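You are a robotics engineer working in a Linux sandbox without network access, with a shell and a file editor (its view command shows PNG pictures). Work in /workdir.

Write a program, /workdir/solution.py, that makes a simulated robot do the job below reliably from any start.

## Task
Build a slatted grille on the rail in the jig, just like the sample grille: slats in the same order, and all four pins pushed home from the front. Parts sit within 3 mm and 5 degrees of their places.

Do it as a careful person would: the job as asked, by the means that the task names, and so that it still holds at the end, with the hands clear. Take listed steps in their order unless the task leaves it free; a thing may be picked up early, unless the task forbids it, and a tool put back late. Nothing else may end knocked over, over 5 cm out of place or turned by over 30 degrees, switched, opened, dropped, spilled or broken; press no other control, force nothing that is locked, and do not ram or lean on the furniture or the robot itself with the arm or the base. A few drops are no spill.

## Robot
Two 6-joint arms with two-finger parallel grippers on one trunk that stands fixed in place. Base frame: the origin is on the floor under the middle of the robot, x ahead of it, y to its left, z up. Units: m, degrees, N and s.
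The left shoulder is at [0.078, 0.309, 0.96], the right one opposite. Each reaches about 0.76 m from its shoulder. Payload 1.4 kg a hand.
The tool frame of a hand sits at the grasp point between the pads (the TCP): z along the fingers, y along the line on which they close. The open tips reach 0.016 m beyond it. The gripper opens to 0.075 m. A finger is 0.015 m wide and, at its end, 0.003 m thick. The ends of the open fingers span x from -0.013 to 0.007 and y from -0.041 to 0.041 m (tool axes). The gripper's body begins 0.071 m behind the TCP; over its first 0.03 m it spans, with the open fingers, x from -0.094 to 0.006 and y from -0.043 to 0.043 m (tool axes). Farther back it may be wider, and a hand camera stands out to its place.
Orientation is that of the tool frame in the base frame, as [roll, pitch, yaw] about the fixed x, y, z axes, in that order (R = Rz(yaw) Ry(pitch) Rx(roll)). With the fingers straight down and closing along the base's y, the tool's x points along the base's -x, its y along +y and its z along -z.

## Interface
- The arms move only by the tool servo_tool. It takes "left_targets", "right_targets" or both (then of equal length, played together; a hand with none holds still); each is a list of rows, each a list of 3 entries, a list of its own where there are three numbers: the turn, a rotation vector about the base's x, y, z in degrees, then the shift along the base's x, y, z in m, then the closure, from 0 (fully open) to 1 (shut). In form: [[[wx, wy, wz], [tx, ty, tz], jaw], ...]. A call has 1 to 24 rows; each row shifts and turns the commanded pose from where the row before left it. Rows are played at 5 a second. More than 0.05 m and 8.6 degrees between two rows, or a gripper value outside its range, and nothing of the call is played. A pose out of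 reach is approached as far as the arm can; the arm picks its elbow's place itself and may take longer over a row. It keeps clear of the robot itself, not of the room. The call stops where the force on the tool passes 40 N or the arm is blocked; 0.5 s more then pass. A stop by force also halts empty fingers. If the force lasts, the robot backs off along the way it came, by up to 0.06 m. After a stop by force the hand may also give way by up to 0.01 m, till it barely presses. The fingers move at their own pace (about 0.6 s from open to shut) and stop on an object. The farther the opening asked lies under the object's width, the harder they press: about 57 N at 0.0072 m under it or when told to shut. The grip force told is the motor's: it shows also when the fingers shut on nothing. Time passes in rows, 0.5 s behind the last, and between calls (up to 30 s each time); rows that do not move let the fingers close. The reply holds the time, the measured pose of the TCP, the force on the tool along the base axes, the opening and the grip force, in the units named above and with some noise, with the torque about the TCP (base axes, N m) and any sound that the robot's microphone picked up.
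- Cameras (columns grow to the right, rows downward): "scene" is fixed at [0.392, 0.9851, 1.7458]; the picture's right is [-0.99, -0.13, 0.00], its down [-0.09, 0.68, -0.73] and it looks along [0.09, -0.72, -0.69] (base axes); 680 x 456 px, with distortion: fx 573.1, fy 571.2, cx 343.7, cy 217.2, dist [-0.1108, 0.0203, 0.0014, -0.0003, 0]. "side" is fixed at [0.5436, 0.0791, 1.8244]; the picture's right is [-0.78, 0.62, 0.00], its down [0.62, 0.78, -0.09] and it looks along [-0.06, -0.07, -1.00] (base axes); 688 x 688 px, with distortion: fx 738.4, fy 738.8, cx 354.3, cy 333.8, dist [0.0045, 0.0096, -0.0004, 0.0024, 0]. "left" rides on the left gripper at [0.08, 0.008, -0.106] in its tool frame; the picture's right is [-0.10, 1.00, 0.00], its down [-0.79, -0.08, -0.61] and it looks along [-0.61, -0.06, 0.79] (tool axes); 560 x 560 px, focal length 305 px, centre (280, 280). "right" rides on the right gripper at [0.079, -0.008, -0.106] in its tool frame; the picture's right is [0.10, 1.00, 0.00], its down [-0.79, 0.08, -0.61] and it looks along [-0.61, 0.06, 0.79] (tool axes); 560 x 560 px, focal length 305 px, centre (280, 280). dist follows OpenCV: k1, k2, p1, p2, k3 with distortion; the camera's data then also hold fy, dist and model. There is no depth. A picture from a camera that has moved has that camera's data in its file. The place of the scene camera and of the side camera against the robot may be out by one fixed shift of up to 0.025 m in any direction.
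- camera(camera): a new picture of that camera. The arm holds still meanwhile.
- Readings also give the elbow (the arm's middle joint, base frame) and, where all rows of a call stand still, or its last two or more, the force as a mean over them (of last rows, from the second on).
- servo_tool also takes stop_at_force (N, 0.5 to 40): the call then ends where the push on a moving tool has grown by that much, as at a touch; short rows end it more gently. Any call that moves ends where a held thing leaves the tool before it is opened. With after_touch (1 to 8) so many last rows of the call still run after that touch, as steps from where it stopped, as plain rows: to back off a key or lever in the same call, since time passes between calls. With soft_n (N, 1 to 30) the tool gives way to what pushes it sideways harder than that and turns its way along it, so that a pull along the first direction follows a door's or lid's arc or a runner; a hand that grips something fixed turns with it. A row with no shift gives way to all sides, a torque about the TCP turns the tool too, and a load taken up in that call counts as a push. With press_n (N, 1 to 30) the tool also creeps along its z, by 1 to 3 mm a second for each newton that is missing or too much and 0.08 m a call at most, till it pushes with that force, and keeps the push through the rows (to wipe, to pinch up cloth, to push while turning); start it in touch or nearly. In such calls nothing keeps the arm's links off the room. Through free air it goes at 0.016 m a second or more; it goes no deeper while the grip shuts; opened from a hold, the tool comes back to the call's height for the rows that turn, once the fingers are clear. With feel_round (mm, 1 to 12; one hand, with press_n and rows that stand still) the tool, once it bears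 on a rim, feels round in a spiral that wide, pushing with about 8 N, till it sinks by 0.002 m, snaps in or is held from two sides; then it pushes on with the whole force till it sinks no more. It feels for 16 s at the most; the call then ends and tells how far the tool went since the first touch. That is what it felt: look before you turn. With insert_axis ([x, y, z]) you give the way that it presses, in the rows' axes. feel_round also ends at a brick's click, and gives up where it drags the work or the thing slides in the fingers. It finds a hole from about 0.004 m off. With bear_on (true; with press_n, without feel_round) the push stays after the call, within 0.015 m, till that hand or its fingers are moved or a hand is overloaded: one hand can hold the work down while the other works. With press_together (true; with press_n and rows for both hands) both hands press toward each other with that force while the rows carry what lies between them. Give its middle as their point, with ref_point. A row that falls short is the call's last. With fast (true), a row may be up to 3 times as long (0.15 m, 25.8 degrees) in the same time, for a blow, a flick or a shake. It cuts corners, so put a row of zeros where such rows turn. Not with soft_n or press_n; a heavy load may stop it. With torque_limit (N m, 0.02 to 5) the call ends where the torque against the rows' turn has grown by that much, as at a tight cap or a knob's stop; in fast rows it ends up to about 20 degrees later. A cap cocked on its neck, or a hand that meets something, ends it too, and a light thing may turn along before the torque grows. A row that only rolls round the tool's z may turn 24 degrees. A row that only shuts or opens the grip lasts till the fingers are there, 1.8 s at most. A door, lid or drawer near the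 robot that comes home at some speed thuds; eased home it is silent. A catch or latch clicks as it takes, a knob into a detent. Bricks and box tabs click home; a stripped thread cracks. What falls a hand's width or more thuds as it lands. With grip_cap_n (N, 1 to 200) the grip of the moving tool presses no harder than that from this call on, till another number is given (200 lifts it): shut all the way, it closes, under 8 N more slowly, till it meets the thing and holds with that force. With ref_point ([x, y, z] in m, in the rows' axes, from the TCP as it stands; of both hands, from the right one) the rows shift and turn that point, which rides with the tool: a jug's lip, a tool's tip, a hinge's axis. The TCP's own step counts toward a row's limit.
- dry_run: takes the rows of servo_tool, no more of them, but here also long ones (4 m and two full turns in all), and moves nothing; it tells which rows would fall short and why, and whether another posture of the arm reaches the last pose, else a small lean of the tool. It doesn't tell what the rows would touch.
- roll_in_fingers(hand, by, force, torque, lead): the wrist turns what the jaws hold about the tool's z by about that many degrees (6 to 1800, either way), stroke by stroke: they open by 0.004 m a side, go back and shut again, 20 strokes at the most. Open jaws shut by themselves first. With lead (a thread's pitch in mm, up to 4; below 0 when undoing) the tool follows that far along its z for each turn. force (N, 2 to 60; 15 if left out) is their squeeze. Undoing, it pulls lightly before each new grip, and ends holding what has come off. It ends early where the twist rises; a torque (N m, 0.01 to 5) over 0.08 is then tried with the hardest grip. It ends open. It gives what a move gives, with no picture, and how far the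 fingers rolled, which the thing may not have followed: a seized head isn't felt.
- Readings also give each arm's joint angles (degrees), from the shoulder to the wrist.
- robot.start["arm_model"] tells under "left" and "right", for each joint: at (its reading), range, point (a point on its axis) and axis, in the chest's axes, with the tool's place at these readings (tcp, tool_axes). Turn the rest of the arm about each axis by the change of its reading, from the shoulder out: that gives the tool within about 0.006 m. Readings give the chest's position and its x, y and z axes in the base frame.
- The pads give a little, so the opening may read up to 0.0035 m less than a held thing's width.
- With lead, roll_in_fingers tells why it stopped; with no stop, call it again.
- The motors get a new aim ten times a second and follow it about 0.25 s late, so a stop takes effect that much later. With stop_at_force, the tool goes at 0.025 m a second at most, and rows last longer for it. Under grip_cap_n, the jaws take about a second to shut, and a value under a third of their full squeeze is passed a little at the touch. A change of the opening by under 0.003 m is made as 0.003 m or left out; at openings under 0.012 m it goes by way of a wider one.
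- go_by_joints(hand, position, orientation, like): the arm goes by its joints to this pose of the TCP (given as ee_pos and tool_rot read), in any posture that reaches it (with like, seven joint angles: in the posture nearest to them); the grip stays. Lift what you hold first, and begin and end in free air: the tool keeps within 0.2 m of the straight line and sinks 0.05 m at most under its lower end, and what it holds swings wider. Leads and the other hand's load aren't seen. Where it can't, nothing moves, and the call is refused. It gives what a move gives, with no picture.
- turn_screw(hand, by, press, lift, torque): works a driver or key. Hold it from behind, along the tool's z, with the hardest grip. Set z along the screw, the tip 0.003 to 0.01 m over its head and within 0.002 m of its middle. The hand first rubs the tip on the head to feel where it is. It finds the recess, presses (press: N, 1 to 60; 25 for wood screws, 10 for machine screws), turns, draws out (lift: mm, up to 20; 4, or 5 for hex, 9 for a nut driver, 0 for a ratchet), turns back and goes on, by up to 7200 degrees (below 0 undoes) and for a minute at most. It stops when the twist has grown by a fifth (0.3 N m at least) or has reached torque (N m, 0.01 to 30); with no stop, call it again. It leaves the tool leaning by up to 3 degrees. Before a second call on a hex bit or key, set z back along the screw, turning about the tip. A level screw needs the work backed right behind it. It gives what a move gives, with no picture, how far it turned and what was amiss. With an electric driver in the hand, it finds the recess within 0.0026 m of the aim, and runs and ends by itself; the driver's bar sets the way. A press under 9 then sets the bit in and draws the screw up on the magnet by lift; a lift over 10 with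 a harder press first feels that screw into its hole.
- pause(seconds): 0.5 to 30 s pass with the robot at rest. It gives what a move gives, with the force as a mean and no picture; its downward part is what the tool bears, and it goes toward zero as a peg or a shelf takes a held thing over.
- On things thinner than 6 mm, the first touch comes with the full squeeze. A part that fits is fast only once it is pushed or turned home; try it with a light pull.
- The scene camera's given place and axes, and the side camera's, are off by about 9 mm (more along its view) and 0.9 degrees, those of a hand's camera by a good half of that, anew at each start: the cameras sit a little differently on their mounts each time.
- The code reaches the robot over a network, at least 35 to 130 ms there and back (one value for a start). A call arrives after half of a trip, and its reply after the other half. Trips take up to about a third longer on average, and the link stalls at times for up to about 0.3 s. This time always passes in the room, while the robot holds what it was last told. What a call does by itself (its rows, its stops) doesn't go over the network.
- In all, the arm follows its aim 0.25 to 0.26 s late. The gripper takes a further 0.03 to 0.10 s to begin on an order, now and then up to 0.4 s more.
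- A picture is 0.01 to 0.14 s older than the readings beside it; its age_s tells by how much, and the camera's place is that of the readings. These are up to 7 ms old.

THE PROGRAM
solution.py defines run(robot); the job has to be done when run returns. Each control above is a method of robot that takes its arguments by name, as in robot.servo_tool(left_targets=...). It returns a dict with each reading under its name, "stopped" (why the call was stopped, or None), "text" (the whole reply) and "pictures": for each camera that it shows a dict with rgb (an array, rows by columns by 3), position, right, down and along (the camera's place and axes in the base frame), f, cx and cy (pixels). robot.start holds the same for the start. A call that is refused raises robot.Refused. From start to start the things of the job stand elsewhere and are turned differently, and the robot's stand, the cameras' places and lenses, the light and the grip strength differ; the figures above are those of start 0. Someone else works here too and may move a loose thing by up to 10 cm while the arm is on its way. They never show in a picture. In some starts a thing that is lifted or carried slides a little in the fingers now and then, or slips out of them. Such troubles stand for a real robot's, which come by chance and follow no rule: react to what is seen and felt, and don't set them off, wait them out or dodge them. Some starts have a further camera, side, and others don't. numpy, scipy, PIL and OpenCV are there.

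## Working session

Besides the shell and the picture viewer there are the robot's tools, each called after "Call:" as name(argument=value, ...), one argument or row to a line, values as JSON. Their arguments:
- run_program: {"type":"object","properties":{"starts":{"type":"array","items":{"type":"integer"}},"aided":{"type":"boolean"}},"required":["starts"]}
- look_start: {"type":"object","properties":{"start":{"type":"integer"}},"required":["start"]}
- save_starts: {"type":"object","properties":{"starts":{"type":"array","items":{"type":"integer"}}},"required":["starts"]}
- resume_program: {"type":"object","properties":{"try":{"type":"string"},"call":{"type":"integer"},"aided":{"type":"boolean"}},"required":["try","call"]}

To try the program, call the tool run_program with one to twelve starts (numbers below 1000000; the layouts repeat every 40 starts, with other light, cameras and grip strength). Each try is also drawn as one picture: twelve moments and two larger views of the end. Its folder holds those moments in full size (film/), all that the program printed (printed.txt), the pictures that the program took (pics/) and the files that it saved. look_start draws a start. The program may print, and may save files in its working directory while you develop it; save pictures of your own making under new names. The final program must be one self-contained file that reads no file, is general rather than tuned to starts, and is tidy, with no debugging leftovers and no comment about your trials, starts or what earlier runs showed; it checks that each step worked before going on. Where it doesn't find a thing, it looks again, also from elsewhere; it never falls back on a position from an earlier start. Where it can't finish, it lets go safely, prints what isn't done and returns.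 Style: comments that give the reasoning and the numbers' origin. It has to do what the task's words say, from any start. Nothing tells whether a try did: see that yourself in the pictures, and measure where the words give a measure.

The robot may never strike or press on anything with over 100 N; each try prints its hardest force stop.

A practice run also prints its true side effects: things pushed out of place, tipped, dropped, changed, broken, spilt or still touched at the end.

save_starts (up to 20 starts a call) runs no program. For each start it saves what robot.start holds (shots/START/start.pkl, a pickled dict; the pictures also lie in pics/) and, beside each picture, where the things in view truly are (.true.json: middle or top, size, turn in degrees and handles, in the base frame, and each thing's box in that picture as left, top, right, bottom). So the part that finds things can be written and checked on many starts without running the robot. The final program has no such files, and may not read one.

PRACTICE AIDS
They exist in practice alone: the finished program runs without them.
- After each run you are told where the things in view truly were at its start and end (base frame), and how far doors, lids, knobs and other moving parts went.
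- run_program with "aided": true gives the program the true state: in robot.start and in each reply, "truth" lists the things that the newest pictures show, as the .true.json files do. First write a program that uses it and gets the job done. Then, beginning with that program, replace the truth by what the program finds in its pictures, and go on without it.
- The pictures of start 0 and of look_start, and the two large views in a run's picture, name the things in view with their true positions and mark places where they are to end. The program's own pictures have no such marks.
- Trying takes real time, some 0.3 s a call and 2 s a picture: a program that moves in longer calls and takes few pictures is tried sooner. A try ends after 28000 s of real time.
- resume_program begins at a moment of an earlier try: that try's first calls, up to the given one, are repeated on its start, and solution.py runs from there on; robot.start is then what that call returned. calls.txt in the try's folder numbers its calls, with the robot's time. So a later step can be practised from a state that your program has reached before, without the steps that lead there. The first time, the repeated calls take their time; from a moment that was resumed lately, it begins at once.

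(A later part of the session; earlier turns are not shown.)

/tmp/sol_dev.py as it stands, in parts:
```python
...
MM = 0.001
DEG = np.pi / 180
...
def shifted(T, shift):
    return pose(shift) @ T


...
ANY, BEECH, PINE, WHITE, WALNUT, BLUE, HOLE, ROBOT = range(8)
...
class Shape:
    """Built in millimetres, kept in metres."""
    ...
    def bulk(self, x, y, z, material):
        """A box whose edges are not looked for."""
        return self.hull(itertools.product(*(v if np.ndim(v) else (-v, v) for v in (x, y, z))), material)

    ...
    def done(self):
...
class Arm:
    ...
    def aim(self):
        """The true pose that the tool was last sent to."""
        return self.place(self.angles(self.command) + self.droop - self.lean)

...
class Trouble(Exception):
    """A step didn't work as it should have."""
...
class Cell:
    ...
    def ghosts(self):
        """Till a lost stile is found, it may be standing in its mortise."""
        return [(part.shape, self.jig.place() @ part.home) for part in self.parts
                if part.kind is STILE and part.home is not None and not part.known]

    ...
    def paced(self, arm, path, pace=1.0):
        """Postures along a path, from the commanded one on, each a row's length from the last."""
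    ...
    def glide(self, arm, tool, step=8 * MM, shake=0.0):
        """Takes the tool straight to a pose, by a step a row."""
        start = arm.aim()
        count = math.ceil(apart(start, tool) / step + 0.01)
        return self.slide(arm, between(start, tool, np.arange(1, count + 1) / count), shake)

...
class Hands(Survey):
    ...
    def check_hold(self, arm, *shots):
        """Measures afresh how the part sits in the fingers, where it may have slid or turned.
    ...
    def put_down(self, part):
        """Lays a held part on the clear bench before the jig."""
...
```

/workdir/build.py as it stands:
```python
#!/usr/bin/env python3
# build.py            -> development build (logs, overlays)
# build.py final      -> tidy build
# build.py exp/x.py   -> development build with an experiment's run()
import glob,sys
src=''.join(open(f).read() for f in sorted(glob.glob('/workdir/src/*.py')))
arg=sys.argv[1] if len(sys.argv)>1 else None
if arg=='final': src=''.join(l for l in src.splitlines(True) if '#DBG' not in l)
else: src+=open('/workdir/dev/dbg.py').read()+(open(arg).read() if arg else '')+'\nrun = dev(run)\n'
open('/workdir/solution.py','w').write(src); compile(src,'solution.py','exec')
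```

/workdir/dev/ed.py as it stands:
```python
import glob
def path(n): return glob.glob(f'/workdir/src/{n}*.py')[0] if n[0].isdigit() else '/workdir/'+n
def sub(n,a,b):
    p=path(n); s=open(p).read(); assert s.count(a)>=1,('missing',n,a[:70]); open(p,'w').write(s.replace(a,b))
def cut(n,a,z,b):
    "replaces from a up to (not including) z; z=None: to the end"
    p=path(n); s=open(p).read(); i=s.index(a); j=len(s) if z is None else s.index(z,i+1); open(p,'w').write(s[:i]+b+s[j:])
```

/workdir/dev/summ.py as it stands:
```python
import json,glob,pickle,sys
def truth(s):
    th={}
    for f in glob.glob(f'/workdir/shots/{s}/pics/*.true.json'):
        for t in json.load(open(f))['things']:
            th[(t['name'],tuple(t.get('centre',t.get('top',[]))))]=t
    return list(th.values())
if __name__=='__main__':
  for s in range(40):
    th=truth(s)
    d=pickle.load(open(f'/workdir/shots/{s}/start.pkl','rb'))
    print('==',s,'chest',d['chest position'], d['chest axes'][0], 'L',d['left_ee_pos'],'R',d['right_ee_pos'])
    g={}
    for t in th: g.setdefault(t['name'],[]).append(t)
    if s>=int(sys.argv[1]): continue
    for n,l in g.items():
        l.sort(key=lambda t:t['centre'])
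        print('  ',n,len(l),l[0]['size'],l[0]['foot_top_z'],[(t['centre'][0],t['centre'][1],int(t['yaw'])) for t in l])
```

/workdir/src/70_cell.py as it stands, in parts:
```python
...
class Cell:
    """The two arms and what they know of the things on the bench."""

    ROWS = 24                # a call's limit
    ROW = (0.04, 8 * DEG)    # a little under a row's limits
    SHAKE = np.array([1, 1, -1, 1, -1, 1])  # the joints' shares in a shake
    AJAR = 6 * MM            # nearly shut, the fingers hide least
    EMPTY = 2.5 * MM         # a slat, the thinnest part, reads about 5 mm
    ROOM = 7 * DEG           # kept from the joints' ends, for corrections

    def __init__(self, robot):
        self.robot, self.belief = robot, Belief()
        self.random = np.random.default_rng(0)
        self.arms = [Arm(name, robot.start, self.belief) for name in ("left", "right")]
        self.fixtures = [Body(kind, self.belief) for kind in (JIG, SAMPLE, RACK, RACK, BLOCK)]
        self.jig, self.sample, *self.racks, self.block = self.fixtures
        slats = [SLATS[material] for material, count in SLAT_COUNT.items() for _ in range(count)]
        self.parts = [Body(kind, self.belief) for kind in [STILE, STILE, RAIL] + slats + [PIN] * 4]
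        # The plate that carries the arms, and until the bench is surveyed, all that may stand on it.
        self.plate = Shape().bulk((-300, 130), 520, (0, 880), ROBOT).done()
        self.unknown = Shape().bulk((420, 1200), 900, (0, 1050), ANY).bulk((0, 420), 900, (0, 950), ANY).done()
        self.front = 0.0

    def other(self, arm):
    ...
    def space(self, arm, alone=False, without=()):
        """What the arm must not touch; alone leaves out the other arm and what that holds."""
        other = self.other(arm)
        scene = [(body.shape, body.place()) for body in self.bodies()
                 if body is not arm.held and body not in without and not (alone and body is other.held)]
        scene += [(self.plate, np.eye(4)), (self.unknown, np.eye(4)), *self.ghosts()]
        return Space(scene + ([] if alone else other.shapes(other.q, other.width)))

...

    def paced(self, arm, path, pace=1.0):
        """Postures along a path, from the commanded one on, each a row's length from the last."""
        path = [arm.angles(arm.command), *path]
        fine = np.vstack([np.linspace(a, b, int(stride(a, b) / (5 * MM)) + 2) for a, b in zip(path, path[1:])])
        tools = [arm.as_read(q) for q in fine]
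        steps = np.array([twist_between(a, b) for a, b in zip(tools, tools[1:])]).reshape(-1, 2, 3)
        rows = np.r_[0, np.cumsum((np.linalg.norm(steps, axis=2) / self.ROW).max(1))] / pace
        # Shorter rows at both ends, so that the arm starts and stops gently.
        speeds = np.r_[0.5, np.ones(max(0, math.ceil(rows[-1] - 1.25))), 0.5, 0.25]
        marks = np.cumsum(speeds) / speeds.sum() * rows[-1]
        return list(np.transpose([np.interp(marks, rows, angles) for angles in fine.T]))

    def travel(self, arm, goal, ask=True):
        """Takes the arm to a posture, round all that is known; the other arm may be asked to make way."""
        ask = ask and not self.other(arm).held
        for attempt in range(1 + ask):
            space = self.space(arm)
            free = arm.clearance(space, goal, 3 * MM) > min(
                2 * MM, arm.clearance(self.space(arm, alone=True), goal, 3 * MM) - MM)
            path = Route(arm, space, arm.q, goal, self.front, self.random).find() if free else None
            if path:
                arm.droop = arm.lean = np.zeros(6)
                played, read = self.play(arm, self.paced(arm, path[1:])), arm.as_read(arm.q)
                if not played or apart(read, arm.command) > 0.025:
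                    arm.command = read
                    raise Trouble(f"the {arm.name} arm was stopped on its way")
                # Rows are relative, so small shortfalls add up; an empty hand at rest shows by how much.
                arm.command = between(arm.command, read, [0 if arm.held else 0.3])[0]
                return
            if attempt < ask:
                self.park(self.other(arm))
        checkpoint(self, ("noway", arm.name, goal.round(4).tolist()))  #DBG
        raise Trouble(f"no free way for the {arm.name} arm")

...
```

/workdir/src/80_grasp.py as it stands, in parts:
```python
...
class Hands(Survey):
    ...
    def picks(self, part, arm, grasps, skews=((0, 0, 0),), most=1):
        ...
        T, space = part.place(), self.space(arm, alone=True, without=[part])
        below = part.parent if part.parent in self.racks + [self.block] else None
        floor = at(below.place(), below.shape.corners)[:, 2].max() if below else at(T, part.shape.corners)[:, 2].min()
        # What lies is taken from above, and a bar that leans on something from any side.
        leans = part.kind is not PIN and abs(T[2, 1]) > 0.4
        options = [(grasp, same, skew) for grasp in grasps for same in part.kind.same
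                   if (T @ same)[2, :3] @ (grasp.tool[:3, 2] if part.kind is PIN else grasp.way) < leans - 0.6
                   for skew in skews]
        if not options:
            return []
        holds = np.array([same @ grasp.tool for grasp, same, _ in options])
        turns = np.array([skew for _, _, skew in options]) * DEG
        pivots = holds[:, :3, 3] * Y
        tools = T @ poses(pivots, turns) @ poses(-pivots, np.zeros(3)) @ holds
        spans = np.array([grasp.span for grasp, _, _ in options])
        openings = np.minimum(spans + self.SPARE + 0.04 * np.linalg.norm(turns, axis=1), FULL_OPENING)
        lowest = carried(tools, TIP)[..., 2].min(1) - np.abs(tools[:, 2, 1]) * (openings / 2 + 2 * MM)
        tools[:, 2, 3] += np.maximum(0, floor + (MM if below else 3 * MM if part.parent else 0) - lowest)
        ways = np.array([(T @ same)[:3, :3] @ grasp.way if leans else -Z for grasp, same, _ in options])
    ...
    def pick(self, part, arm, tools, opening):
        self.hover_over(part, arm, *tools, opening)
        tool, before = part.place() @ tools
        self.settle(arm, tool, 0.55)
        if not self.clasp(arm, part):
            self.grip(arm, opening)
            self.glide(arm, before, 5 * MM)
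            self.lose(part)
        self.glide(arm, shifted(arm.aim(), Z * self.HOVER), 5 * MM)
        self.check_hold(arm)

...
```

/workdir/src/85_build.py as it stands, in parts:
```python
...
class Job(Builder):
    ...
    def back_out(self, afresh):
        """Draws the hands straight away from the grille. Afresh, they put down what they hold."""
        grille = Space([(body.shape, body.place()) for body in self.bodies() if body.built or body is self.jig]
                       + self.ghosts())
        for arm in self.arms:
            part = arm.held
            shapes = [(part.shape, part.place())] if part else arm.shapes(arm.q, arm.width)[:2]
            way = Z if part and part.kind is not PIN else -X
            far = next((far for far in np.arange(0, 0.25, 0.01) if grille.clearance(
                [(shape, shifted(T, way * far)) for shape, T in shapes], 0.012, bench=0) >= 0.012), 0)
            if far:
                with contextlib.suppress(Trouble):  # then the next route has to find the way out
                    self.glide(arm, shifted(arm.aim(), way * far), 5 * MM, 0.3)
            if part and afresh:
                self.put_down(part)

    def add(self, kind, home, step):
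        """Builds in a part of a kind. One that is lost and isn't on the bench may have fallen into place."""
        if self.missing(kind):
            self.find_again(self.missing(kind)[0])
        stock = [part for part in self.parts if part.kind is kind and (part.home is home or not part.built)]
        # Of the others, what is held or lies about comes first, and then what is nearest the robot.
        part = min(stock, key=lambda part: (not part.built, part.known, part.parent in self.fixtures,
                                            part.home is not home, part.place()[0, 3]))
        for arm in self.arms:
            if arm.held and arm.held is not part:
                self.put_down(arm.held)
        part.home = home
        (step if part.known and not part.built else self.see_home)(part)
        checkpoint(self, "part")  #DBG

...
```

```bash
cd /workdir && grep -n "agreement\b.*=\|self.home\|self.built" src/50_belief.py | head; cat > /tmp/e.py <<'E'
from ed import *
sub('70','''        # The plate that carries the arms, and until the bench is surveyed, all that may stand on it.
        self.plate = Shape().bulk((-300, 130), 520, (0, 880), ROBOT).done()
''','''        # The trunk's plate and mast, with 20 mm of the distance that the robot itself keeps from them.
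        self.trunk = Shape().bulk((-300, 150), 520, (0, 900), ROBOT).bulk((-200, -20), 70, (900, 1800), ROBOT).done()
        # Until the bench is surveyed, all that may stand on it.
''')
sub('70','''        self.front = 0.0
''','''        self.front, self.pace = 0.0, 1.0
''')
sub('70','(self.plate, np.eye(4))','(self.trunk, np.eye(4))')
sub('70','''    ROOM = 7 * DEG ''','''    WARY = 0.3               # the pace after a trouble, when things may not be where they seem
    ROOM = 7 * DEG ''')
sub('70','def paced(self, arm, path, pace=1.0):','def paced(self, arm, path):')
sub('70','.max(1))] / pace','.max(1))] / self.pace')
sub('70','''                    arm.command = read
                    raise''','''                    arm.command, self.pace = read, self.WARY
                    raise''')
sub('70','''[0 if arm.held else 0.3])[0]
''','''[0 if arm.held else 0.3])[0]
                self.pace = min(1.0, self.pace + 0.07)
''')
sub('85','''                       + self.ghosts())
        for arm''','''                       + self.ghosts())
        self.pace = self.WARY
        for arm''')
sub('85','''            if far:
                with contextlib.suppress(Trouble):  # then the next route has to find the way out
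                    self.glide(arm, shifted(arm.aim(), way * far), 5 * MM, 0.3)
            if part and afresh:
                self.put_down(part)
''','''            if far:
                with contextlib.suppress(Trouble):  # then the next route has to find the way out
                    self.glide(arm, shifted(arm.aim(), way * far), 5 * MM, 0.3)
        for arm in self.arms:
            if arm.held:
                with contextlib.suppress(Trouble):  # it has to be put down all the same
                    self.check_hold(arm)
            if arm.held and afresh:
                self.put_down(arm.held)
''')
sub('85','''what is nearest the robot.
        part = min(stock, key=lambda part: (not part.built, part.known, part.parent in self.fixtures,''','''what is nearest the robot.
        # One that can't be got at waits till its like are out of the way.
        part = min(stock, key=lambda part: (not part.built, part.hemmed, part.known, part.parent in self.fixtures,''')
sub('80','''        if not options:
            raise Trouble(f"no way to pick up''','''        if not options:
            part.hemmed += 1
            raise Trouble(f"no way to pick up''')
sub('80','''        self.glide(arm, shifted(arm.aim(), Z * self.HOVER), 5 * MM)
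        self.check_hold(arm)''','''        part.hemmed = 0
        self.glide(arm, shifted(arm.aim(), Z * self.HOVER), 5 * MM)
        self.check_hold(arm)''')
E
PYTHONPATH=dev:/tmp:. python3 /tmp/e.py; sed -n '/^class Body/,/def put/p' src/50_belief.py; grep -n "paced(" src/*.py dev/dbg.py dev/dry.py
```

```text
42:        self.state, self.parent, self.home = np.eye(4), None, None
43:        self.known = self.built = False
44:        self.agreement = 1.0  # how well the last few pictures showed it
205:        self.agreement = dict(zip(self.things, found.sum(1) / (seen.sum(1) + 1e-9)))
class Body:
    """A thing. Its state is its pose on what carries it: a fixture, a hand or the bench."""

    def __init__(self, kind, belief):
        self.kind, self.shape, self.belief = kind, kind.shape, belief
        self.index = belief.add(self, 6)
        self.state, self.parent, self.home = np.eye(4), None, None
        self.known = self.built = False
        self.agreement = 1.0  # how well the last few pictures showed it

    def put(self, T, cov, parent=None):
src/70_cell.py:93:    def paced(self, arm, path):
src/70_cell.py:115:                played, read = self.play(arm, self.paced(arm, path[1:])), arm.as_read(arm.q)
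```

```bash
cd /workdir && cat > /tmp/e.py <<'E'
from ed import *
sub('50','''pictures showed it

    def put''','''pictures showed it
        self.hemmed = 0       # how often no way was found to get at it

    def put''')
E
PYTHONPATH=dev:/tmp:. python3 /tmp/e.py; ./build.py; (OMP_NUM_THREADS=1 ./py dev/dry.py 2 4 7 > /tmp/d1.txt 2>&1 & OMP_NUM_THREADS=1 ./py dev/dry.py 15 21 23 > /tmp/d2.txt 2>&1; wait); cut -c1-260 /tmp/d1.txt /tmp/d2.txt | tail -20
```

```text
2 [ 0.445 -0.03 ] ok 18 121 s 1401 pass 12 drag 0 []
4 [0.445 0.02 ] ok 18 121 s 1430 pass 12 drag 0 []
7 [ 0.445 -0.03 ] ok 18 124 s 1411 pass 12 drag 0 []
15 [0.445 0.02 ] ok 18 122 s 1452 pass 12 drag 0 []
21 [ 0.445 -0.03 ] ok 18 119 s 1394 pass 12 drag 0 []
23 [0.445 0.02 ] ok 18 103 s 1445 pass 12 drag 0 []
```

Call:
run_program(
  starts=[241,244,245,247,253,254,256,258,259,264,272,275],
)

```text
start 241: the program ran to its end; ended at 1883 s after 916 calls; force stops 0; side effects: none; picture: runs/036_start241/film.png
truly, at the start (base frame, m): grille stile middle [0.372, 0.024, 0.749], turned -2.0 degrees; grille stile middle [0.458, -0.066, 0.749], turned -8.0 degrees; white slat middle [0.355, -0.3, 0.754], turned -90.0 degrees; beech slat middle [0.355, 0.24, 0.758], turned -90.0 degrees; walnut slat middle [0.507, -0.3, 0.754], turned -90.0 degrees; beech slat middle [0.393, 0.24, 0.758], turned -90.0 degrees; white slat middle [0.393, -0.3, 0.754], turned -90.0 degrees; beech slat middle [0.431, 0.24, 0.758], turned -90.0 degrees; white slat middle [0.431, -0.3, 0.754], turned -90.0 degrees; beech slat middle [0.469, 0.24, 0.758], turned -90.0 degrees; walnut slat middle [0.545, -0.3, 0.754], turned -90.0 degrees; beech slat middle [0.507, 0.24, 0.758], turned -90.0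 degrees; white slat middle [0.469, -0.3, 0.754], turned -90.0 degrees; top grille rail middle [0.592, -0.309, 0.756], turned -92.0 degrees; walnut pin middle [0.62, 0.307, 0.757], turned -90.0 degrees; walnut pin middle [0.62, 0.262, 0.757], turned -90.0 degrees
truly, at the end (base frame, m): grille stile middle [0.546, 0.057, 0.909], turned -90.0 degrees; grille stile middle [0.545, -0.117, 0.909], turned 90.0 degrees; white slat middle [0.545, -0.03, 0.826], turned -90.0 degrees; beech slat middle [0.545, -0.03, 0.843], turned -90.0 degrees; walnut slat middle [0.545, -0.03, 0.859], turned 90.0 degrees; beech slat middle [0.545, -0.03, 0.876], turned -90.0 degrees; white slat middle [0.545, -0.03, 0.892], turned -90.0 degrees; beech slat middle [0.545, -0.03, 0.908], turned -90.0 degrees; white slat middle [0.545, -0.03, 0.925], turned 90.0 degrees; beech slat middle [0.545, -0.03, 0.941], turned 90.0 degrees; walnut slat middle [0.545, -0.03, 0.958], turned -90.0 degrees; beech slat middle [0.545, -0.03, 0.974], turned -90.0 degrees; white slat middle [0.545, -0.03, 0.991], turned -90.0 degrees; top grille rail middle [0.546, -0.03, 1.015], turned -90.0 degrees; walnut pin middle [0.541, -0.119, 0.809], turned 90.0 degrees; walnut pin middle [0.541, 0.059, 0.809], turned 90.0 degrees
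The grille is built.

start 244: the program ran to its end; ended at 1921 s after 921 calls; force stops 0; side effects: none; picture: runs/036_start244/film.png
truly, at the start (base frame, m): grille stile middle [0.257, -0.018, 0.749], turned -12.0 degrees; grille stile middle [0.353, -0.043, 0.749], turned 16.0 degrees; white slat middle [0.255, -0.25, 0.754], turned -90.0 degrees; beech slat middle [0.255, 0.29, 0.758], turned -90.0 degrees; walnut slat middle [0.407, -0.25, 0.754], turned -90.0 degrees; beech slat middle [0.293, 0.29, 0.758], turned -90.0 degrees; white slat middle [0.293, -0.25, 0.754], turned -90.0 degrees; beech slat middle [0.331, 0.29, 0.758], turned -90.0 degrees; white slat middle [0.331, -0.25, 0.754], turned -90.0 degrees; beech slat middle [0.369, 0.29, 0.758], turned -90.0 degrees; walnut slat middle [0.445, -0.25, 0.754], turned -90.0 degrees; beech slat middle [0.407, 0.29, 0.758], turned -90.0 degrees; white slat middle [0.369, -0.25, 0.754], turned -90.0 degrees; top grille rail middle [0.551, -0.23, 0.756], turned -81.0 degrees; walnut pin middle [0.52, 0.358, 0.757], turned -90.0 degrees; walnut pin middle [0.52, 0.313, 0.757], turned -90.0 degrees
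truly, at the end (base frame, m): grille stile middle [0.445, 0.108, 0.909], turned -90.0 degrees; grille stile middle [0.445, -0.066, 0.909], turned 90.0 degrees; white slat middle [0.445, 0.021, 0.826], turned -90.0 degrees; beech slat middle [0.445, 0.021, 0.843], turned -90.0 degrees; walnut slat middle [0.445, 0.021, 0.859], turned 90.0 degrees; beech slat middle [0.445, 0.021, 0.876], turned -90.0 degrees; white slat middle [0.445, 0.021, 0.892], turned -90.0 degrees; beech slat middle [0.445, 0.021, 0.908], turned -90.0 degrees; white slat middle [0.445, 0.021, 0.925], turned -90.0 degrees; beech slat middle [0.445, 0.021, 0.941], turned 90.0 degrees; walnut slat middle [0.445, 0.021, 0.958], turned -90.0 degrees; beech slat middle [0.445, 0.021, 0.974], turned -90.0 degrees; white slat middle [0.445, 0.021, 0.991], turned 90.0 degrees; top grille rail middle [0.445, 0.021, 1.015], turned 90.0 degrees; walnut pin middle [0.44, -0.068, 0.809], turned 90.0 degrees; walnut pin middle [0.44, -0.069, 1.01], turned -79.0 degrees
The grille is built.

start 245: the program ran to its end; ended at 1782 s after 842 calls; force stops 0; side effects: none; picture: runs/036_start245/film.png
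truly, at the start (base frame, m): grille stile middle [0.393, 0.049, 0.749], turned 1.0 degrees; grille stile middle [0.489, 0.045, 0.749], turned -16.0 degrees; white slat middle [0.405, -0.25, 0.754], turned -90.0 degrees; beech slat middle [0.405, 0.29, 0.758], turned -90.0 degrees; walnut slat middle [0.557, -0.25, 0.754], turned -90.0 degrees; beech slat middle [0.443, 0.29, 0.758], turned -90.0 degrees; white slat middle [0.443, -0.25, 0.754], turned -90.0 degrees; beech slat middle [0.481, 0.29, 0.758], turned -90.0 degrees; white slat middle [0.481, -0.25, 0.754], turned -90.0 degrees; beech slat middle [0.519, 0.29, 0.758], turned -90.0 degrees; walnut slat middle [0.595, -0.25, 0.754], turned -90.0 degrees; beech slat middle [0.557, 0.29, 0.758], turned -90.0 degrees; white slat middle [0.519, -0.25, 0.754], turned -90.0 degrees; top grille rail middle [0.785, -0.132, 0.756], turned 87.0 degrees; walnut pin middle [0.67, 0.358, 0.757], turned -90.0 degrees; walnut pin middle [0.67, 0.313, 0.757], turned -90.0 degrees
truly, at the end (base frame, m): grille stile middle [0.595, 0.107, 0.909], turned -90.0 degrees; grille stile middle [0.595, -0.067, 0.909], turned 90.0 degrees; white slat middle [0.688, -0.008, 0.743], turned -113.0 degrees; beech slat middle [0.595, 0.02, 0.843], turned -90.0 degrees; walnut slat middle [0.595, 0.02, 0.859], turned 90.0 degrees; beech slat middle [0.595, 0.02, 0.876], turned -90.0 degrees; white slat middle [0.595, 0.02, 0.826], turned -90.0 degrees; beech slat middle [0.595, 0.02, 0.908], turned 90.0 degrees; white slat middle [0.595, 0.021, 0.892], turned -90.0 degrees; beech slat middle [0.595, 0.02, 0.941], turned -90.0 degrees; walnut slat middle [0.595, 0.021, 0.958], turned -90.0 degrees; beech slat middle [0.595, 0.02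, 0.974], turned -90.0 degrees; white slat middle [0.595, 0.02, 0.925], turned 90.0 degrees; top grille rail middle [0.785, -0.132, 0.756], turned 87.0 degrees; walnut pin middle [0.67, 0.358, 0.757], turned -90.0 degrees; walnut pin middle [0.67, 0.313, 0.757], turned -90.0 degrees
Not finished: no way to pick up the white slat. Not built in: top rail, white slat, pin, pin, pin, pin.

start 247: the program ran to its end; ended at 3452 s after 1536 calls; force stops 0; side effects: none; picture: runs/036_start247/film.png
truly, at the start (base frame, m): grille stile middle [0.252, -0.034, 0.749], turned -8.0 degrees; grille stile middle [0.364, -0.017, 0.749], turned -6.0 degrees; white slat middle [0.255, -0.3, 0.754], turned -90.0 degrees; beech slat middle [0.255, 0.24, 0.758], turned -90.0 degrees; walnut slat middle [0.407, -0.3, 0.754], turned -90.0 degrees; beech slat middle [0.293, 0.24, 0.758], turned -90.0 degrees; white slat middle [0.293, -0.3, 0.754], turned -90.0 degrees; beech slat middle [0.331, 0.24, 0.758], turned -90.0 degrees; white slat middle [0.331, -0.3, 0.754], turned -90.0 degrees; beech slat middle [0.369, 0.24, 0.758], turned -90.0 degrees; walnut slat middle [0.445, -0.3, 0.754], turned -90.0 degrees; beech slat middle [0.407, 0.24, 0.758], turned -90.0 degrees; white slat middle [0.369, -0.3, 0.754], turned -90.0 degrees; top grille rail middle [0.601, -0.212, 0.756], turned -94.0 degrees; walnut pin middle [0.52, 0.308, 0.757], turned -90.0 degrees; walnut pin middle [0.52, 0.263, 0.757], turned -90.0 degrees
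truly, at the end (base frame, m): grille stile middle [0.445, 0.058, 0.909], turned -89.0 degrees; grille stile middle [0.446, -0.116, 0.909], turned 90.0 degrees; white slat middle [0.445, -0.029, 0.826], turned -90.0 degrees; beech slat middle [0.445, -0.03, 0.843], turned -90.0 degrees; walnut slat middle [0.445, -0.029, 0.859], turned 90.0 degrees; beech slat middle [0.445, -0.03, 0.876], turned -90.0 degrees; white slat middle [0.445, -0.03, 0.892], turned -90.0 degrees; beech slat middle [0.445, -0.03, 0.908], turned -90.0 degrees; white slat middle [0.445, -0.03, 0.925], turned -90.0 degrees; beech slat middle [0.445, -0.03, 0.941], turned -90.0 degrees; walnut slat middle [0.445, -0.03, 0.958], turned -90.0 degrees; beech slat middle [0.445, -0.03, 0.974], turned -90.0 degrees; white slat middle [0.445, -0.03, 0.991], turned -90.0 degrees; top grille rail middle [0.445, -0.03, 1.015], turned -90.0 degrees; walnut pin middle [0.359, 0.065, 0.753], turned -119.0 degrees; walnut pin middle [0.52, 0.263, 0.757], turned -89.0 degrees
Not finished: no way to pick up the pin. Not built in: pin, pin.

start 253: the program ran to its end; ended at 1946 s after 990 calls; force stops 0; side effects: none; picture: runs/036_start253/film.png
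truly, at the start (base frame, m): grille stile middle [0.399, 0.115, 0.749], turned -1.0 degrees; grille stile middle [0.484, 0.092, 0.749], turned -2.0 degrees; white slat middle [0.405, -0.2, 0.754], turned -90.0 degrees; beech slat middle [0.405, 0.34, 0.758], turned -90.0 degrees; walnut slat middle [0.557, -0.2, 0.754], turned -90.0 degrees; beech slat middle [0.443, 0.34, 0.758], turned -90.0 degrees; white slat middle [0.443, -0.2, 0.754], turned -90.0 degrees; beech slat middle [0.481, 0.34, 0.758], turned -90.0 degrees; white slat middle [0.481, -0.2, 0.754], turned -90.0 degrees; beech slat middle [0.519, 0.34, 0.758], turned -90.0 degrees; walnut slat middle [0.595, -0.2, 0.754], turned -90.0 degrees; beech slat middle [0.557, 0.34, 0.758], turned -90.0 degrees; white slat middle [0.519, -0.2, 0.754], turned -90.0 degrees; top grille rail middle [0.687, -0.199, 0.756], turned 96.0 degrees; walnut pin middle [0.67, 0.408, 0.757], turned -90.0 degrees; walnut pin middle [0.67, 0.363, 0.757], turned -90.0 degrees
truly, at the end (base frame, m): grille stile middle [0.594, 0.157, 0.909], turned -89.0 degrees; grille stile middle [0.596, -0.017, 0.909], turned 90.0 degrees; white slat middle [0.595, 0.07, 0.826], turned -90.0 degrees; beech slat middle [0.595, 0.069, 0.843], turned -90.0 degrees; walnut slat middle [0.595, 0.069, 0.859], turned 90.0 degrees; beech slat middle [0.595, 0.069, 0.876], turned 90.0 degrees; white slat middle [0.595, 0.07, 0.892], turned -90.0 degrees; beech slat middle [0.595, 0.069, 0.908], turned -90.0 degrees; white slat middle [0.595, 0.07, 0.925], turned 90.0 degrees; beech slat middle [0.595, 0.069, 0.941], turned -90.0 degrees; walnut slat middle [0.595, 0.069, 0.958], turned -90.0 degrees; beech slat middle [0.595, 0.069,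 0.974], turned -90.0 degrees; white slat middle [0.595, 0.069, 0.991], turned 90.0 degrees; top grille rail middle [0.595, 0.07, 1.015], turned 91.0 degrees; walnut pin middle [0.591, -0.02, 0.809], turned 90.0 degrees; walnut pin middle [0.59, 0.158, 0.809], turned 87.0 degrees
The grille is built.

start 254: the program ran to its end; ended at 1932 s after 977 calls; force stops 0; side effects: none; picture: runs/036_start254/film.png
truly, at the start (base frame, m): grille stile middle [0.414, 0.031, 0.749], turned -7.0 degrees; grille stile middle [0.495, 0.018, 0.749], turned -5.0 degrees; white slat middle [0.405, -0.3, 0.754], turned -90.0 degrees; beech slat middle [0.405, 0.24, 0.758], turned -90.0 degrees; walnut slat middle [0.557, -0.3, 0.754], turned -90.0 degrees; beech slat middle [0.443, 0.24, 0.758], turned -90.0 degrees; white slat middle [0.443, -0.3, 0.754], turned -90.0 degrees; beech slat middle [0.481, 0.24, 0.758], turned -90.0 degrees; white slat middle [0.481, -0.3, 0.754], turned -90.0 degrees; beech slat middle [0.519, 0.24, 0.758], turned -90.0 degrees; walnut slat middle [0.595, -0.3, 0.754], turned -90.0 degrees; beech slat middle [0.557, 0.24, 0.758], turned -90.0 degrees; white slat middle [0.519, -0.3, 0.754], turned -90.0 degrees; top grille rail middle [0.738, -0.251, 0.756], turned -74.0 degrees; walnut pin middle [0.67, 0.308, 0.757], turned -90.0 degrees; walnut pin middle [0.67, 0.263, 0.757], turned -90.0 degrees
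truly, at the end (base frame, m): grille stile middle [0.595, 0.058, 0.909], turned -90.0 degrees; grille stile middle [0.595, -0.116, 0.909], turned 90.0 degrees; white slat middle [0.595, -0.029, 0.826], turned -90.0 degrees; beech slat middle [0.595, -0.03, 0.843], turned -90.0 degrees; walnut slat middle [0.595, -0.029, 0.859], turned 90.0 degrees; beech slat middle [0.595, -0.029, 0.876], turned -90.0 degrees; white slat middle [0.595, -0.029, 0.892], turned 90.0 degrees; beech slat middle [0.595, -0.029, 0.908], turned 90.0 degrees; white slat middle [0.595, -0.028, 0.925], turned 90.0 degrees; beech slat middle [0.595, -0.029, 0.941], turned -90.0 degrees; walnut slat middle [0.595, -0.029, 0.958], turned 90.0 degrees; beech slat middle [0.595, -0.028, 0.974], turned -90.0 degrees; white slat middle [0.595, -0.028, 0.991], turned -90.0 degrees; top grille rail middle [0.595, -0.029, 1.015], turned -90.0 degrees; walnut pin middle [0.59, -0.118, 0.809], turned 77.0 degrees; walnut pin middle [0.59, 0.059, 0.809], turned 87.0 degrees
The grille is built.

start 256: the program ran to its end; ended at 2296 s after 1108 calls; force stops 1, the hardest at 40 N; side effects: none; picture: runs/036_start256/film.png
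truly, at the start (base frame, m): grille stile middle [0.413, 0.031, 0.749], turned -2.0 degrees; grille stile middle [0.518, -0.085, 0.749], turned -2.0 degrees; white slat middle [0.405, -0.3, 0.754], turned -90.0 degrees; beech slat middle [0.405, 0.24, 0.758], turned -90.0 degrees; walnut slat middle [0.557, -0.3, 0.754], turned -90.0 degrees; beech slat middle [0.443, 0.24, 0.758], turned -90.0 degrees; white slat middle [0.443, -0.3, 0.754], turned -90.0 degrees; beech slat middle [0.481, 0.24, 0.758], turned -90.0 degrees; white slat middle [0.481, -0.3, 0.754], turned -90.0 degrees; beech slat middle [0.519, 0.24, 0.758], turned -90.0 degrees; walnut slat middle [0.595, -0.3, 0.754], turned -90.0 degrees; beech slat middle [0.557, 0.24, 0.758], turned -90.0 degrees; white slat middle [0.519, -0.3, 0.754], turned -90.0 degrees; top grille rail middle [0.799, -0.283, 0.756], turned -59.0 degrees; walnut pin middle [0.67, 0.308, 0.757], turned -90.0 degrees; walnut pin middle [0.67, 0.263, 0.757], turned -90.0 degrees
truly, at the end (base frame, m): grille stile middle [0.595, 0.057, 0.909], turned -90.0 degrees; grille stile middle [0.595, -0.116, 0.909], turned 90.0 degrees; white slat middle [0.595, -0.029, 0.826], turned -90.0 degrees; beech slat middle [0.595, -0.029, 0.843], turned -90.0 degrees; walnut slat middle [0.595, -0.029, 0.859], turned 90.0 degrees; beech slat middle [0.595, -0.03, 0.876], turned -90.0 degrees; white slat middle [0.595, -0.029, 0.892], turned 90.0 degrees; beech slat middle [0.595, -0.029, 0.908], turned 90.0 degrees; white slat middle [0.595, -0.029, 0.925], turned 90.0 degrees; beech slat middle [0.595, -0.029, 0.941], turned -90.0 degrees; walnut slat middle [0.595, -0.029, 0.958], turned -90.0 degrees; beech slat middle [0.595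, -0.029, 0.974], turned -90.0 degrees; white slat middle [0.595, -0.029, 0.991], turned -90.0 degrees; top grille rail middle [0.595, -0.03, 1.015], turned -90.0 degrees; walnut pin middle [0.59, 0.06, 0.809], turned 89.0 degrees; walnut pin middle [0.591, -0.119, 0.809], turned 90.0 degrees
The grille is built.

start 258: the program ran to its end; ended at 1928 s after 958 calls; force stops 0; side effects: none; picture: runs/036_start258/film.png
truly, at the start (base frame, m): grille stile middle [0.379, 0.073, 0.749], turned -2.0 degrees; grille stile middle [0.443, 0.066, 0.749], turned -9.0 degrees; white slat middle [0.405, -0.2, 0.754], turned -90.0 degrees; beech slat middle [0.405, 0.34, 0.758], turned -90.0 degrees; walnut slat middle [0.557, -0.2, 0.754], turned -90.0 degrees; beech slat middle [0.443, 0.34, 0.758], turned -90.0 degrees; white slat middle [0.443, -0.2, 0.754], turned -90.0 degrees; beech slat middle [0.481, 0.34, 0.758], turned -90.0 degrees; white slat middle [0.481, -0.2, 0.754], turned -90.0 degrees; beech slat middle [0.519, 0.34, 0.758], turned -90.0 degrees; walnut slat middle [0.595, -0.2, 0.754], turned -90.0 degrees; beech slat middle [0.557, 0.34, 0.758], turned -90.0 degrees; white slat middle [0.519, -0.2, 0.754], turned -90.0 degrees; top grille rail middle [0.731, -0.137, 0.756], turned 84.0 degrees; walnut pin middle [0.67, 0.408, 0.757], turned -90.0 degrees; walnut pin middle [0.67, 0.363, 0.757], turned -90.0 degrees
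truly, at the end (base frame, m): grille stile middle [0.595, 0.157, 0.909], turned -90.0 degrees; grille stile middle [0.595, -0.016, 0.909], turned 90.0 degrees; white slat middle [0.595, 0.071, 0.826], turned -90.0 degrees; beech slat middle [0.595, 0.071, 0.843], turned -90.0 degrees; walnut slat middle [0.595, 0.071, 0.859], turned 90.0 degrees; beech slat middle [0.595, 0.071, 0.876], turned 90.0 degrees; white slat middle [0.595, 0.071, 0.892], turned -90.0 degrees; beech slat middle [0.595, 0.071, 0.908], turned -90.0 degrees; white slat middle [0.595, 0.071, 0.925], turned -90.0 degrees; beech slat middle [0.595, 0.071, 0.941], turned -90.0 degrees; walnut slat middle [0.595, 0.071, 0.958], turned -90.0 degrees; beech slat middle [0.595, 0.071, 0.974], turned 90.0 degrees; white slat middle [0.595, 0.071, 0.991], turned 90.0 degrees; top grille rail middle [0.595, 0.07, 1.015], turned 90.0 degrees; walnut pin middle [0.59, 0.159, 0.809], turned 91.0 degrees; walnut pin middle [0.59, 0.159, 1.01], turned -80.0 degrees
The grille is built.

start 259: the program ran to its end; ended at 1819 s after 912 calls; force stops 0; side effects: none; picture: runs/036_start259/film.png
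truly, at the start (base frame, m): grille stile middle [0.355, 0.019, 0.749], turned -8.0 degrees; grille stile middle [0.434, 0.049, 0.749], turned -3.0 degrees; white slat middle [0.355, -0.25, 0.754], turned -90.0 degrees; beech slat middle [0.355, 0.29, 0.758], turned -90.0 degrees; walnut slat middle [0.507, -0.25, 0.754], turned -90.0 degrees; beech slat middle [0.393, 0.29, 0.758], turned -90.0 degrees; white slat middle [0.393, -0.25, 0.754], turned -90.0 degrees; beech slat middle [0.431, 0.29, 0.758], turned -90.0 degrees; white slat middle [0.431, -0.25, 0.754], turned -90.0 degrees; beech slat middle [0.469, 0.29, 0.758], turned -90.0 degrees; walnut slat middle [0.545, -0.25, 0.754], turned -90.0 degrees; beech slat middle [0.507, 0.29, 0.758], turned -90.0 degrees; white slat middle [0.469, -0.25, 0.754], turned -90.0 degrees; top grille rail middle [0.704, -0.209, 0.756], turned -135.0 degrees; walnut pin middle [0.62, 0.358, 0.757], turned -90.0 degrees; walnut pin middle [0.62, 0.313, 0.757], turned -90.0 degrees
truly, at the end (base frame, m): grille stile middle [0.546, 0.107, 0.909], turned -90.0 degrees; grille stile middle [0.545, -0.067, 0.909], turned 90.0 degrees; white slat middle [0.545, 0.02, 0.826], turned -90.0 degrees; beech slat middle [0.545, 0.02, 0.843], turned -90.0 degrees; walnut slat middle [0.545, 0.02, 0.859], turned 90.0 degrees; beech slat middle [0.545, 0.02, 0.876], turned -90.0 degrees; white slat middle [0.545, 0.02, 0.892], turned -90.0 degrees; beech slat middle [0.545, 0.02, 0.908], turned 90.0 degrees; white slat middle [0.545, 0.021, 0.925], turned -90.0 degrees; beech slat middle [0.545, 0.02, 0.941], turned -90.0 degrees; walnut slat middle [0.545, 0.02, 0.958], turned -90.0 degrees; beech slat middle [0.545, 0.02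, 0.974], turned -90.0 degrees; white slat middle [0.545, 0.02, 0.991], turned -90.0 degrees; top grille rail middle [0.546, 0.02, 1.015], turned -90.0 degrees; walnut pin middle [0.54, 0.109, 1.01], turned 79.0 degrees; walnut pin middle [0.541, 0.109, 0.809], turned -88.0 degrees
The grille is built.

start 264: the program ran to its end; ended at 1743 s after 887 calls; force stops 0; side effects: none; picture: runs/036_start264/film.png
truly, at the start (base frame, m): grille stile middle [0.322, -0.044, 0.749], turned -4.0 degrees; grille stile middle [0.375, -0.065, 0.749], turned -2.0 degrees; white slat middle [0.305, -0.3, 0.754], turned -90.0 degrees; beech slat middle [0.305, 0.24, 0.758], turned -90.0 degrees; walnut slat middle [0.457, -0.3, 0.754], turned -90.0 degrees; beech slat middle [0.343, 0.24, 0.758], turned -90.0 degrees; white slat middle [0.343, -0.3, 0.754], turned -90.0 degrees; beech slat middle [0.381, 0.24, 0.758], turned -90.0 degrees; white slat middle [0.381, -0.3, 0.754], turned -90.0 degrees; beech slat middle [0.419, 0.24, 0.758], turned -90.0 degrees; walnut slat middle [0.495, -0.3, 0.754], turned -90.0 degrees; beech slat middle [0.457, 0.24, 0.758], turned -90.0 degrees; white slat middle [0.419, -0.3, 0.754], turned -90.0 degrees; top grille rail middle [0.71, -0.196, 0.756], turned -86.0 degrees; walnut pin middle [0.57, 0.307, 0.757], turned -90.0 degrees; walnut pin middle [0.57, 0.262, 0.757], turned -90.0 degrees
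truly, at the end (base frame, m): grille stile middle [0.495, 0.057, 0.909], turned -90.0 degrees; grille stile middle [0.495, -0.117, 0.909], turned 90.0 degrees; white slat middle [0.495, -0.029, 0.826], turned -90.0 degrees; beech slat middle [0.495, -0.03, 0.843], turned -90.0 degrees; walnut slat middle [0.495, -0.029, 0.859], turned 90.0 degrees; beech slat middle [0.495, -0.03, 0.876], turned -90.0 degrees; white slat middle [0.495, -0.03, 0.892], turned -90.0 degrees; beech slat middle [0.495, -0.03, 0.908], turned -90.0 degrees; white slat middle [0.495, -0.03, 0.925], turned -90.0 degrees; beech slat middle [0.495, -0.029, 0.941], turned -90.0 degrees; walnut slat middle [0.495, -0.03, 0.958], turned -90.0 degrees; beech slat middle [0.495, -0.03, 0.974], turned -90.0 degrees; white slat middle [0.495, -0.03, 0.991], turned -90.0 degrees; top grille rail middle [0.495, -0.03, 1.015], turned -90.0 degrees; walnut pin middle [0.49, 0.059, 0.809], turned 98.0 degrees; walnut pin middle [0.491, -0.119, 1.01], turned -79.0 degrees
The grille is built.

start 272: the program ran to its end; ended at 1938 s after 981 calls; force stops 0; side effects: none; picture: runs/036_start272/film.png
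truly, at the start (base frame, m): grille stile middle [0.383, -0.031, 0.749], turned 1.0 degrees; grille stile middle [0.497, 0.05, 0.749], turned 7.0 degrees; white slat middle [0.405, -0.25, 0.754], turned -90.0 degrees; beech slat middle [0.405, 0.29, 0.758], turned -90.0 degrees; walnut slat middle [0.557, -0.25, 0.754], turned -90.0 degrees; beech slat middle [0.443, 0.29, 0.758], turned -90.0 degrees; white slat middle [0.443, -0.25, 0.754], turned -90.0 degrees; beech slat middle [0.481, 0.29, 0.758], turned -90.0 degrees; white slat middle [0.481, -0.25, 0.754], turned -90.0 degrees; beech slat middle [0.519, 0.29, 0.758], turned -90.0 degrees; walnut slat middle [0.595, -0.25, 0.754], turned -90.0 degrees; beech slat middle [0.557, 0.29, 0.758], turned -90.0 degrees; white slat middle [0.519, -0.25, 0.754], turned -90.0 degrees; top grille rail middle [0.661, -0.172, 0.756], turned -91.0 degrees; walnut pin middle [0.67, 0.357, 0.757], turned -90.0 degrees; walnut pin middle [0.67, 0.312, 0.757], turned -90.0 degrees
truly, at the end (base frame, m): grille stile middle [0.595, 0.107, 0.909], turned -90.0 degrees; grille stile middle [0.596, -0.067, 0.909], turned 90.0 degrees; white slat middle [0.595, 0.02, 0.826], turned -90.0 degrees; beech slat middle [0.595, 0.02, 0.843], turned -90.0 degrees; walnut slat middle [0.595, 0.021, 0.859], turned 90.0 degrees; beech slat middle [0.595, 0.02, 0.876], turned 90.0 degrees; white slat middle [0.595, 0.02, 0.892], turned -90.0 degrees; beech slat middle [0.595, 0.02, 0.908], turned 90.0 degrees; white slat middle [0.595, 0.02, 0.925], turned 90.0 degrees; beech slat middle [0.595, 0.02, 0.941], turned -90.0 degrees; walnut slat middle [0.595, 0.02, 0.958], turned -90.0 degrees; beech slat middle [0.596, 0.02, 0.974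], turned -90.0 degrees; white slat middle [0.596, 0.02, 0.991], turned -90.0 degrees; top grille rail middle [0.596, 0.02, 1.015], turned 90.0 degrees; walnut pin middle [0.59, 0.109, 1.01], turned -79.0 degrees; walnut pin middle [0.591, -0.069, 1.01], turned -79.0 degrees
The grille is built.

start 275: the program ran to its end; ended at 2029 s after 981 calls; force stops 0; side effects: none; picture: runs/036_start275/film.png
truly, at the start (base frame, m): grille stile middle [0.411, -0.011, 0.749], turned -6.0 degrees; grille stile middle [0.476, -0.009, 0.749], turned -3.0 degrees; white slat middle [0.405, -0.25, 0.754], turned -90.0 degrees; beech slat middle [0.405, 0.29, 0.758], turned -90.0 degrees; walnut slat middle [0.557, -0.25, 0.754], turned -90.0 degrees; beech slat middle [0.443, 0.29, 0.758], turned -90.0 degrees; white slat middle [0.443, -0.25, 0.754], turned -90.0 degrees; beech slat middle [0.481, 0.29, 0.758], turned -90.0 degrees; white slat middle [0.481, -0.25, 0.754], turned -90.0 degrees; beech slat middle [0.519, 0.29, 0.758], turned -90.0 degrees; walnut slat middle [0.595, -0.25, 0.754], turned -90.0 degrees; beech slat middle [0.557, 0.29, 0.758], turned -90.0 degrees; white slat middle [0.519, -0.25, 0.754], turned -90.0 degrees; top grille rail middle [0.692, -0.169, 0.756], turned -116.0 degrees; walnut pin middle [0.67, 0.357, 0.757], turned -90.0 degrees; walnut pin middle [0.67, 0.312, 0.757], turned -90.0 degrees
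truly, at the end (base frame, m): grille stile middle [0.595, 0.107, 0.909], turned -90.0 degrees; grille stile middle [0.596, -0.067, 0.909], turned 90.0 degrees; white slat middle [0.595, 0.021, 0.826], turned -90.0 degrees; beech slat middle [0.595, 0.021, 0.843], turned -90.0 degrees; walnut slat middle [0.595, 0.02, 0.859], turned 90.0 degrees; beech slat middle [0.595, 0.02, 0.876], turned 90.0 degrees; white slat middle [0.595, 0.021, 0.892], turned -90.0 degrees; beech slat middle [0.596, 0.02, 0.908], turned 90.0 degrees; white slat middle [0.596, 0.02, 0.925], turned 90.0 degrees; beech slat middle [0.596, 0.02, 0.941], turned -90.0 degrees; walnut slat middle [0.595, 0.02, 0.958], turned 90.0 degrees; beech slat middle [0.595, 0.02, 0.974], turned -90.0 degrees; white slat middle [0.595, 0.02, 0.991], turned 90.0 degrees; top grille rail middle [0.595, 0.02, 1.015], turned -90.0 degrees; walnut pin middle [0.59, 0.109, 1.01], turned -79.0 degrees; walnut pin middle [0.591, -0.069, 1.01], turned 80.0 degrees
The grille is built.
```

```bash
cd /workdir; cp -r src src_036; ./sm 036 | cut -c1-900
```

```text
036_start241 st:1 st:2 wh:1,1 be:1,1 wa:1,1 be:1,1 wh:1,1 be:1,1 wh:1,1 be:1,1 wa:1,1 be:1,1 wh:1,1 to:1,1 pi:1,P pi:1,P pi:2,P pi:2,P pi: pi: pi:P pi: | [916] real 2310 cpu 303 MB 244 began 10:07
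036_start244 <10 pictures of bench contradict each other persist>find_fixtures> st:1 st:2 wh:1,1 be:1,1 wa:1,1 be:1,1 wh:1,1 be:1,1 wh:1,1,P be:1,1 wa:1,1 be:1,1 wh:1,1 to:1,2 pi:1,P pi:1,P pi:2,P pi:1,P pi: pi: pi:P pi: | [921] real 2438 cpu 369 MB 247 began 10:06
036_start245 st:1 st:1 wh:1,1 <171 stile LOST advance>undisturbed>proud>lose> <180 white slat LOST unstack>pick>hover_over>lose> st:1 <264 no way to pick up white slat bring>fetch>take_up>draw_near> <320 white slat sticks advance>add>set_slat>sink> wh:1,1,S,S,2,1 be:1,1 wa:1,2 be:1,1 wh:2,1 be:1,1 wh:1,1 be:1,1 wa:1,1 be:1,1 <837 no way to pick up white slat bring>fetch>take_up>draw_near> <837 no way to pick up white slat bring>fetch>take_up>draw_near> <837 no way to pick up white slat bring>fetch>take_up>draw_near> <837 no way to pick up white slat bring>fetch>take_up>draw_near> <837 no way to pick up white slat bring>fetch>take_up>draw_near> <837 no way to pick up white slat bring>fetch>take_up>draw_near> <837 no way to pick up white slat bring>fetch>take_up>draw_near> <837 no way to pick up white slat bring>fetch>take_up>draw_near> | [842] real 2120 cpu 314 MB 528 began 10:06
036_start247 st:1 st:1 wh:1,1 be:1,1 wa:1,1 be:1,1 wh:1,1 be:1,1 wh:1,1 be:1,1 wa:1,1 be:1,1 wh:1,1 to:1,1 pi:1,P pi:1,P <825 pin didn't go in advance>add>set_pin>thread> <840 right hand missed pin bring>fetch>pass_on>hand_over> <979 pin LOST add>see_home>proud>lose> <1074 pin LOST take_up>pick>hover_over>lose> <1212 pin LOST add>see_home>proud>lose> <1350 pin LOST add>see_home>proud>lose> <1486 pin LOST add>see_home>proud>lose> <1532 no way to pick up pin bring>fetch>take_up>draw_near> | [1536] real 3622 cpu 712 MB 742 began 10:07
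036_start253 <46 stile LOST view>travel>play>lose> st:2 st:1 wh:1,1 be:1,1 wa:1,1 be:2,1 wh:2,1 be:1,1 wh:1,1 be:1,1 wa:1,1 be:1,1 wh:1,1 to:1,1 pi:1,P pi:2,P pi:2,P pi:3,P,P pi: pi: pi: pi: | [990] real 2411 cpu 311 MB 269 began 10:06
036_start254 st:1 <70 stile LOST take_up>pick>hover_over>lose> st:1 wh:1,1 be:1,1 wa:1,2 be:1,1 wh:1,1 be:1,2 wh:1,1 be:1,1 wa:1,1 be:1,1 wh:1,1 to:D,D,1,2 pi:1,P pi:1,P pi:2,P pi:2,P pi: pi: pi: pi: | [977] real 2343 cpu 296 MB 288 began 10:06
036_start256 <52 stile LOST glide>slide>play>lose> st:2 st:1 wh:1,1 be:1,1 wa:1,1 be:1,1 wh:1,1 be:1,1 wh:1,1 be:1,1 wa:1,1 be:1,1 wh:1,1 <730 top rail stays out of reach set_rail>bring>fetch>take_up> <779 top rail LOST fetch>take_up>pick>lose> <792 top rail LOST fetch>take_up>pick>lose> to:D,D,D,D,D,D,D,D,1,1 pi:1,P pi:1,P pi:2,P pi:2,P pi: pi: pi: pi: | [1108] real 2551 cpu 326 MB 343 began 10:06
036_start258 st:1 st:1 wh:1,1 be:1,1 wa:1,1 be:1,1 wh:1,1 be:1,1 wh:1,1 be:1,1 wa:1,1 be:1,1 wh:1,1 to:2,4 pi:1,P pi:1,P pi:2,P pi:2,P pi: pi: pi: pi: | [958] real 2327 cpu 278 MB 306 began 10:06
036_start259 st:1 st:1 wh:1,1 be:1,1 wa:1,1 be:1,1 wh:1,1 be:1,1 wh:1,2 be:1,1 wa:1,1 be:1,1 wh:1,1 to:1,1 pi:1,P pi:1,P pi:2,P pi:2,P pi: pi: pi:P pi: | [912] real 2305 cpu 317 MB 341 began 10:07
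036_start264 st:1 st:1 wh:1,1 be:2,1 wa:1,1 be:1,1 wh:1,1 be:1,1 wh:1,1 be:1,1 wa:1,1 be:1,1 wh:2,1 to:1,1 pi:1,P pi:1,P pi:2,P pi:2,P pi: pi: pi: pi: | [887] real 2223 cpu 312 MB 420 began 10:06
036_start272 <9 pictures of bench contradict each other persist>find_fixtures> st:2,S <109 stile LOST take_up>pick>hover_over>lose> st:1 wh:1,1 be:1,1 wa:1,1 be:1,1 wh:1,1 be:1,1 wh:1,1 be:1,1 wa:1,1 be:1,1 wh:1,1 to:1,2 pi:1,P pi:1,P pi:2,P pi:2,P pi: pi: pi: pi: | [981] real 2332 cpu 300 MB 382 began 10:07
036_start275 st:1 <80 stile LOST hand_over>travel>play>lose> st:1 wh:1,1 be:1,1 wa:1,1 be:1,1 wh:1,1 be:1,1 wh:1,1 be:1,1 wa:1,1 be:1,1 wh:1,1 to:1,1 <766 pin didn't go in advance>add>set_pin>thread> pi:10,1,P pi:1,P pi:2,P <913 pin LOST glide>slide>play>lose> pi:2,P pi: pi: pi: pi: | [981] real 2575 cpu 318 MB 269 began 10:06
```

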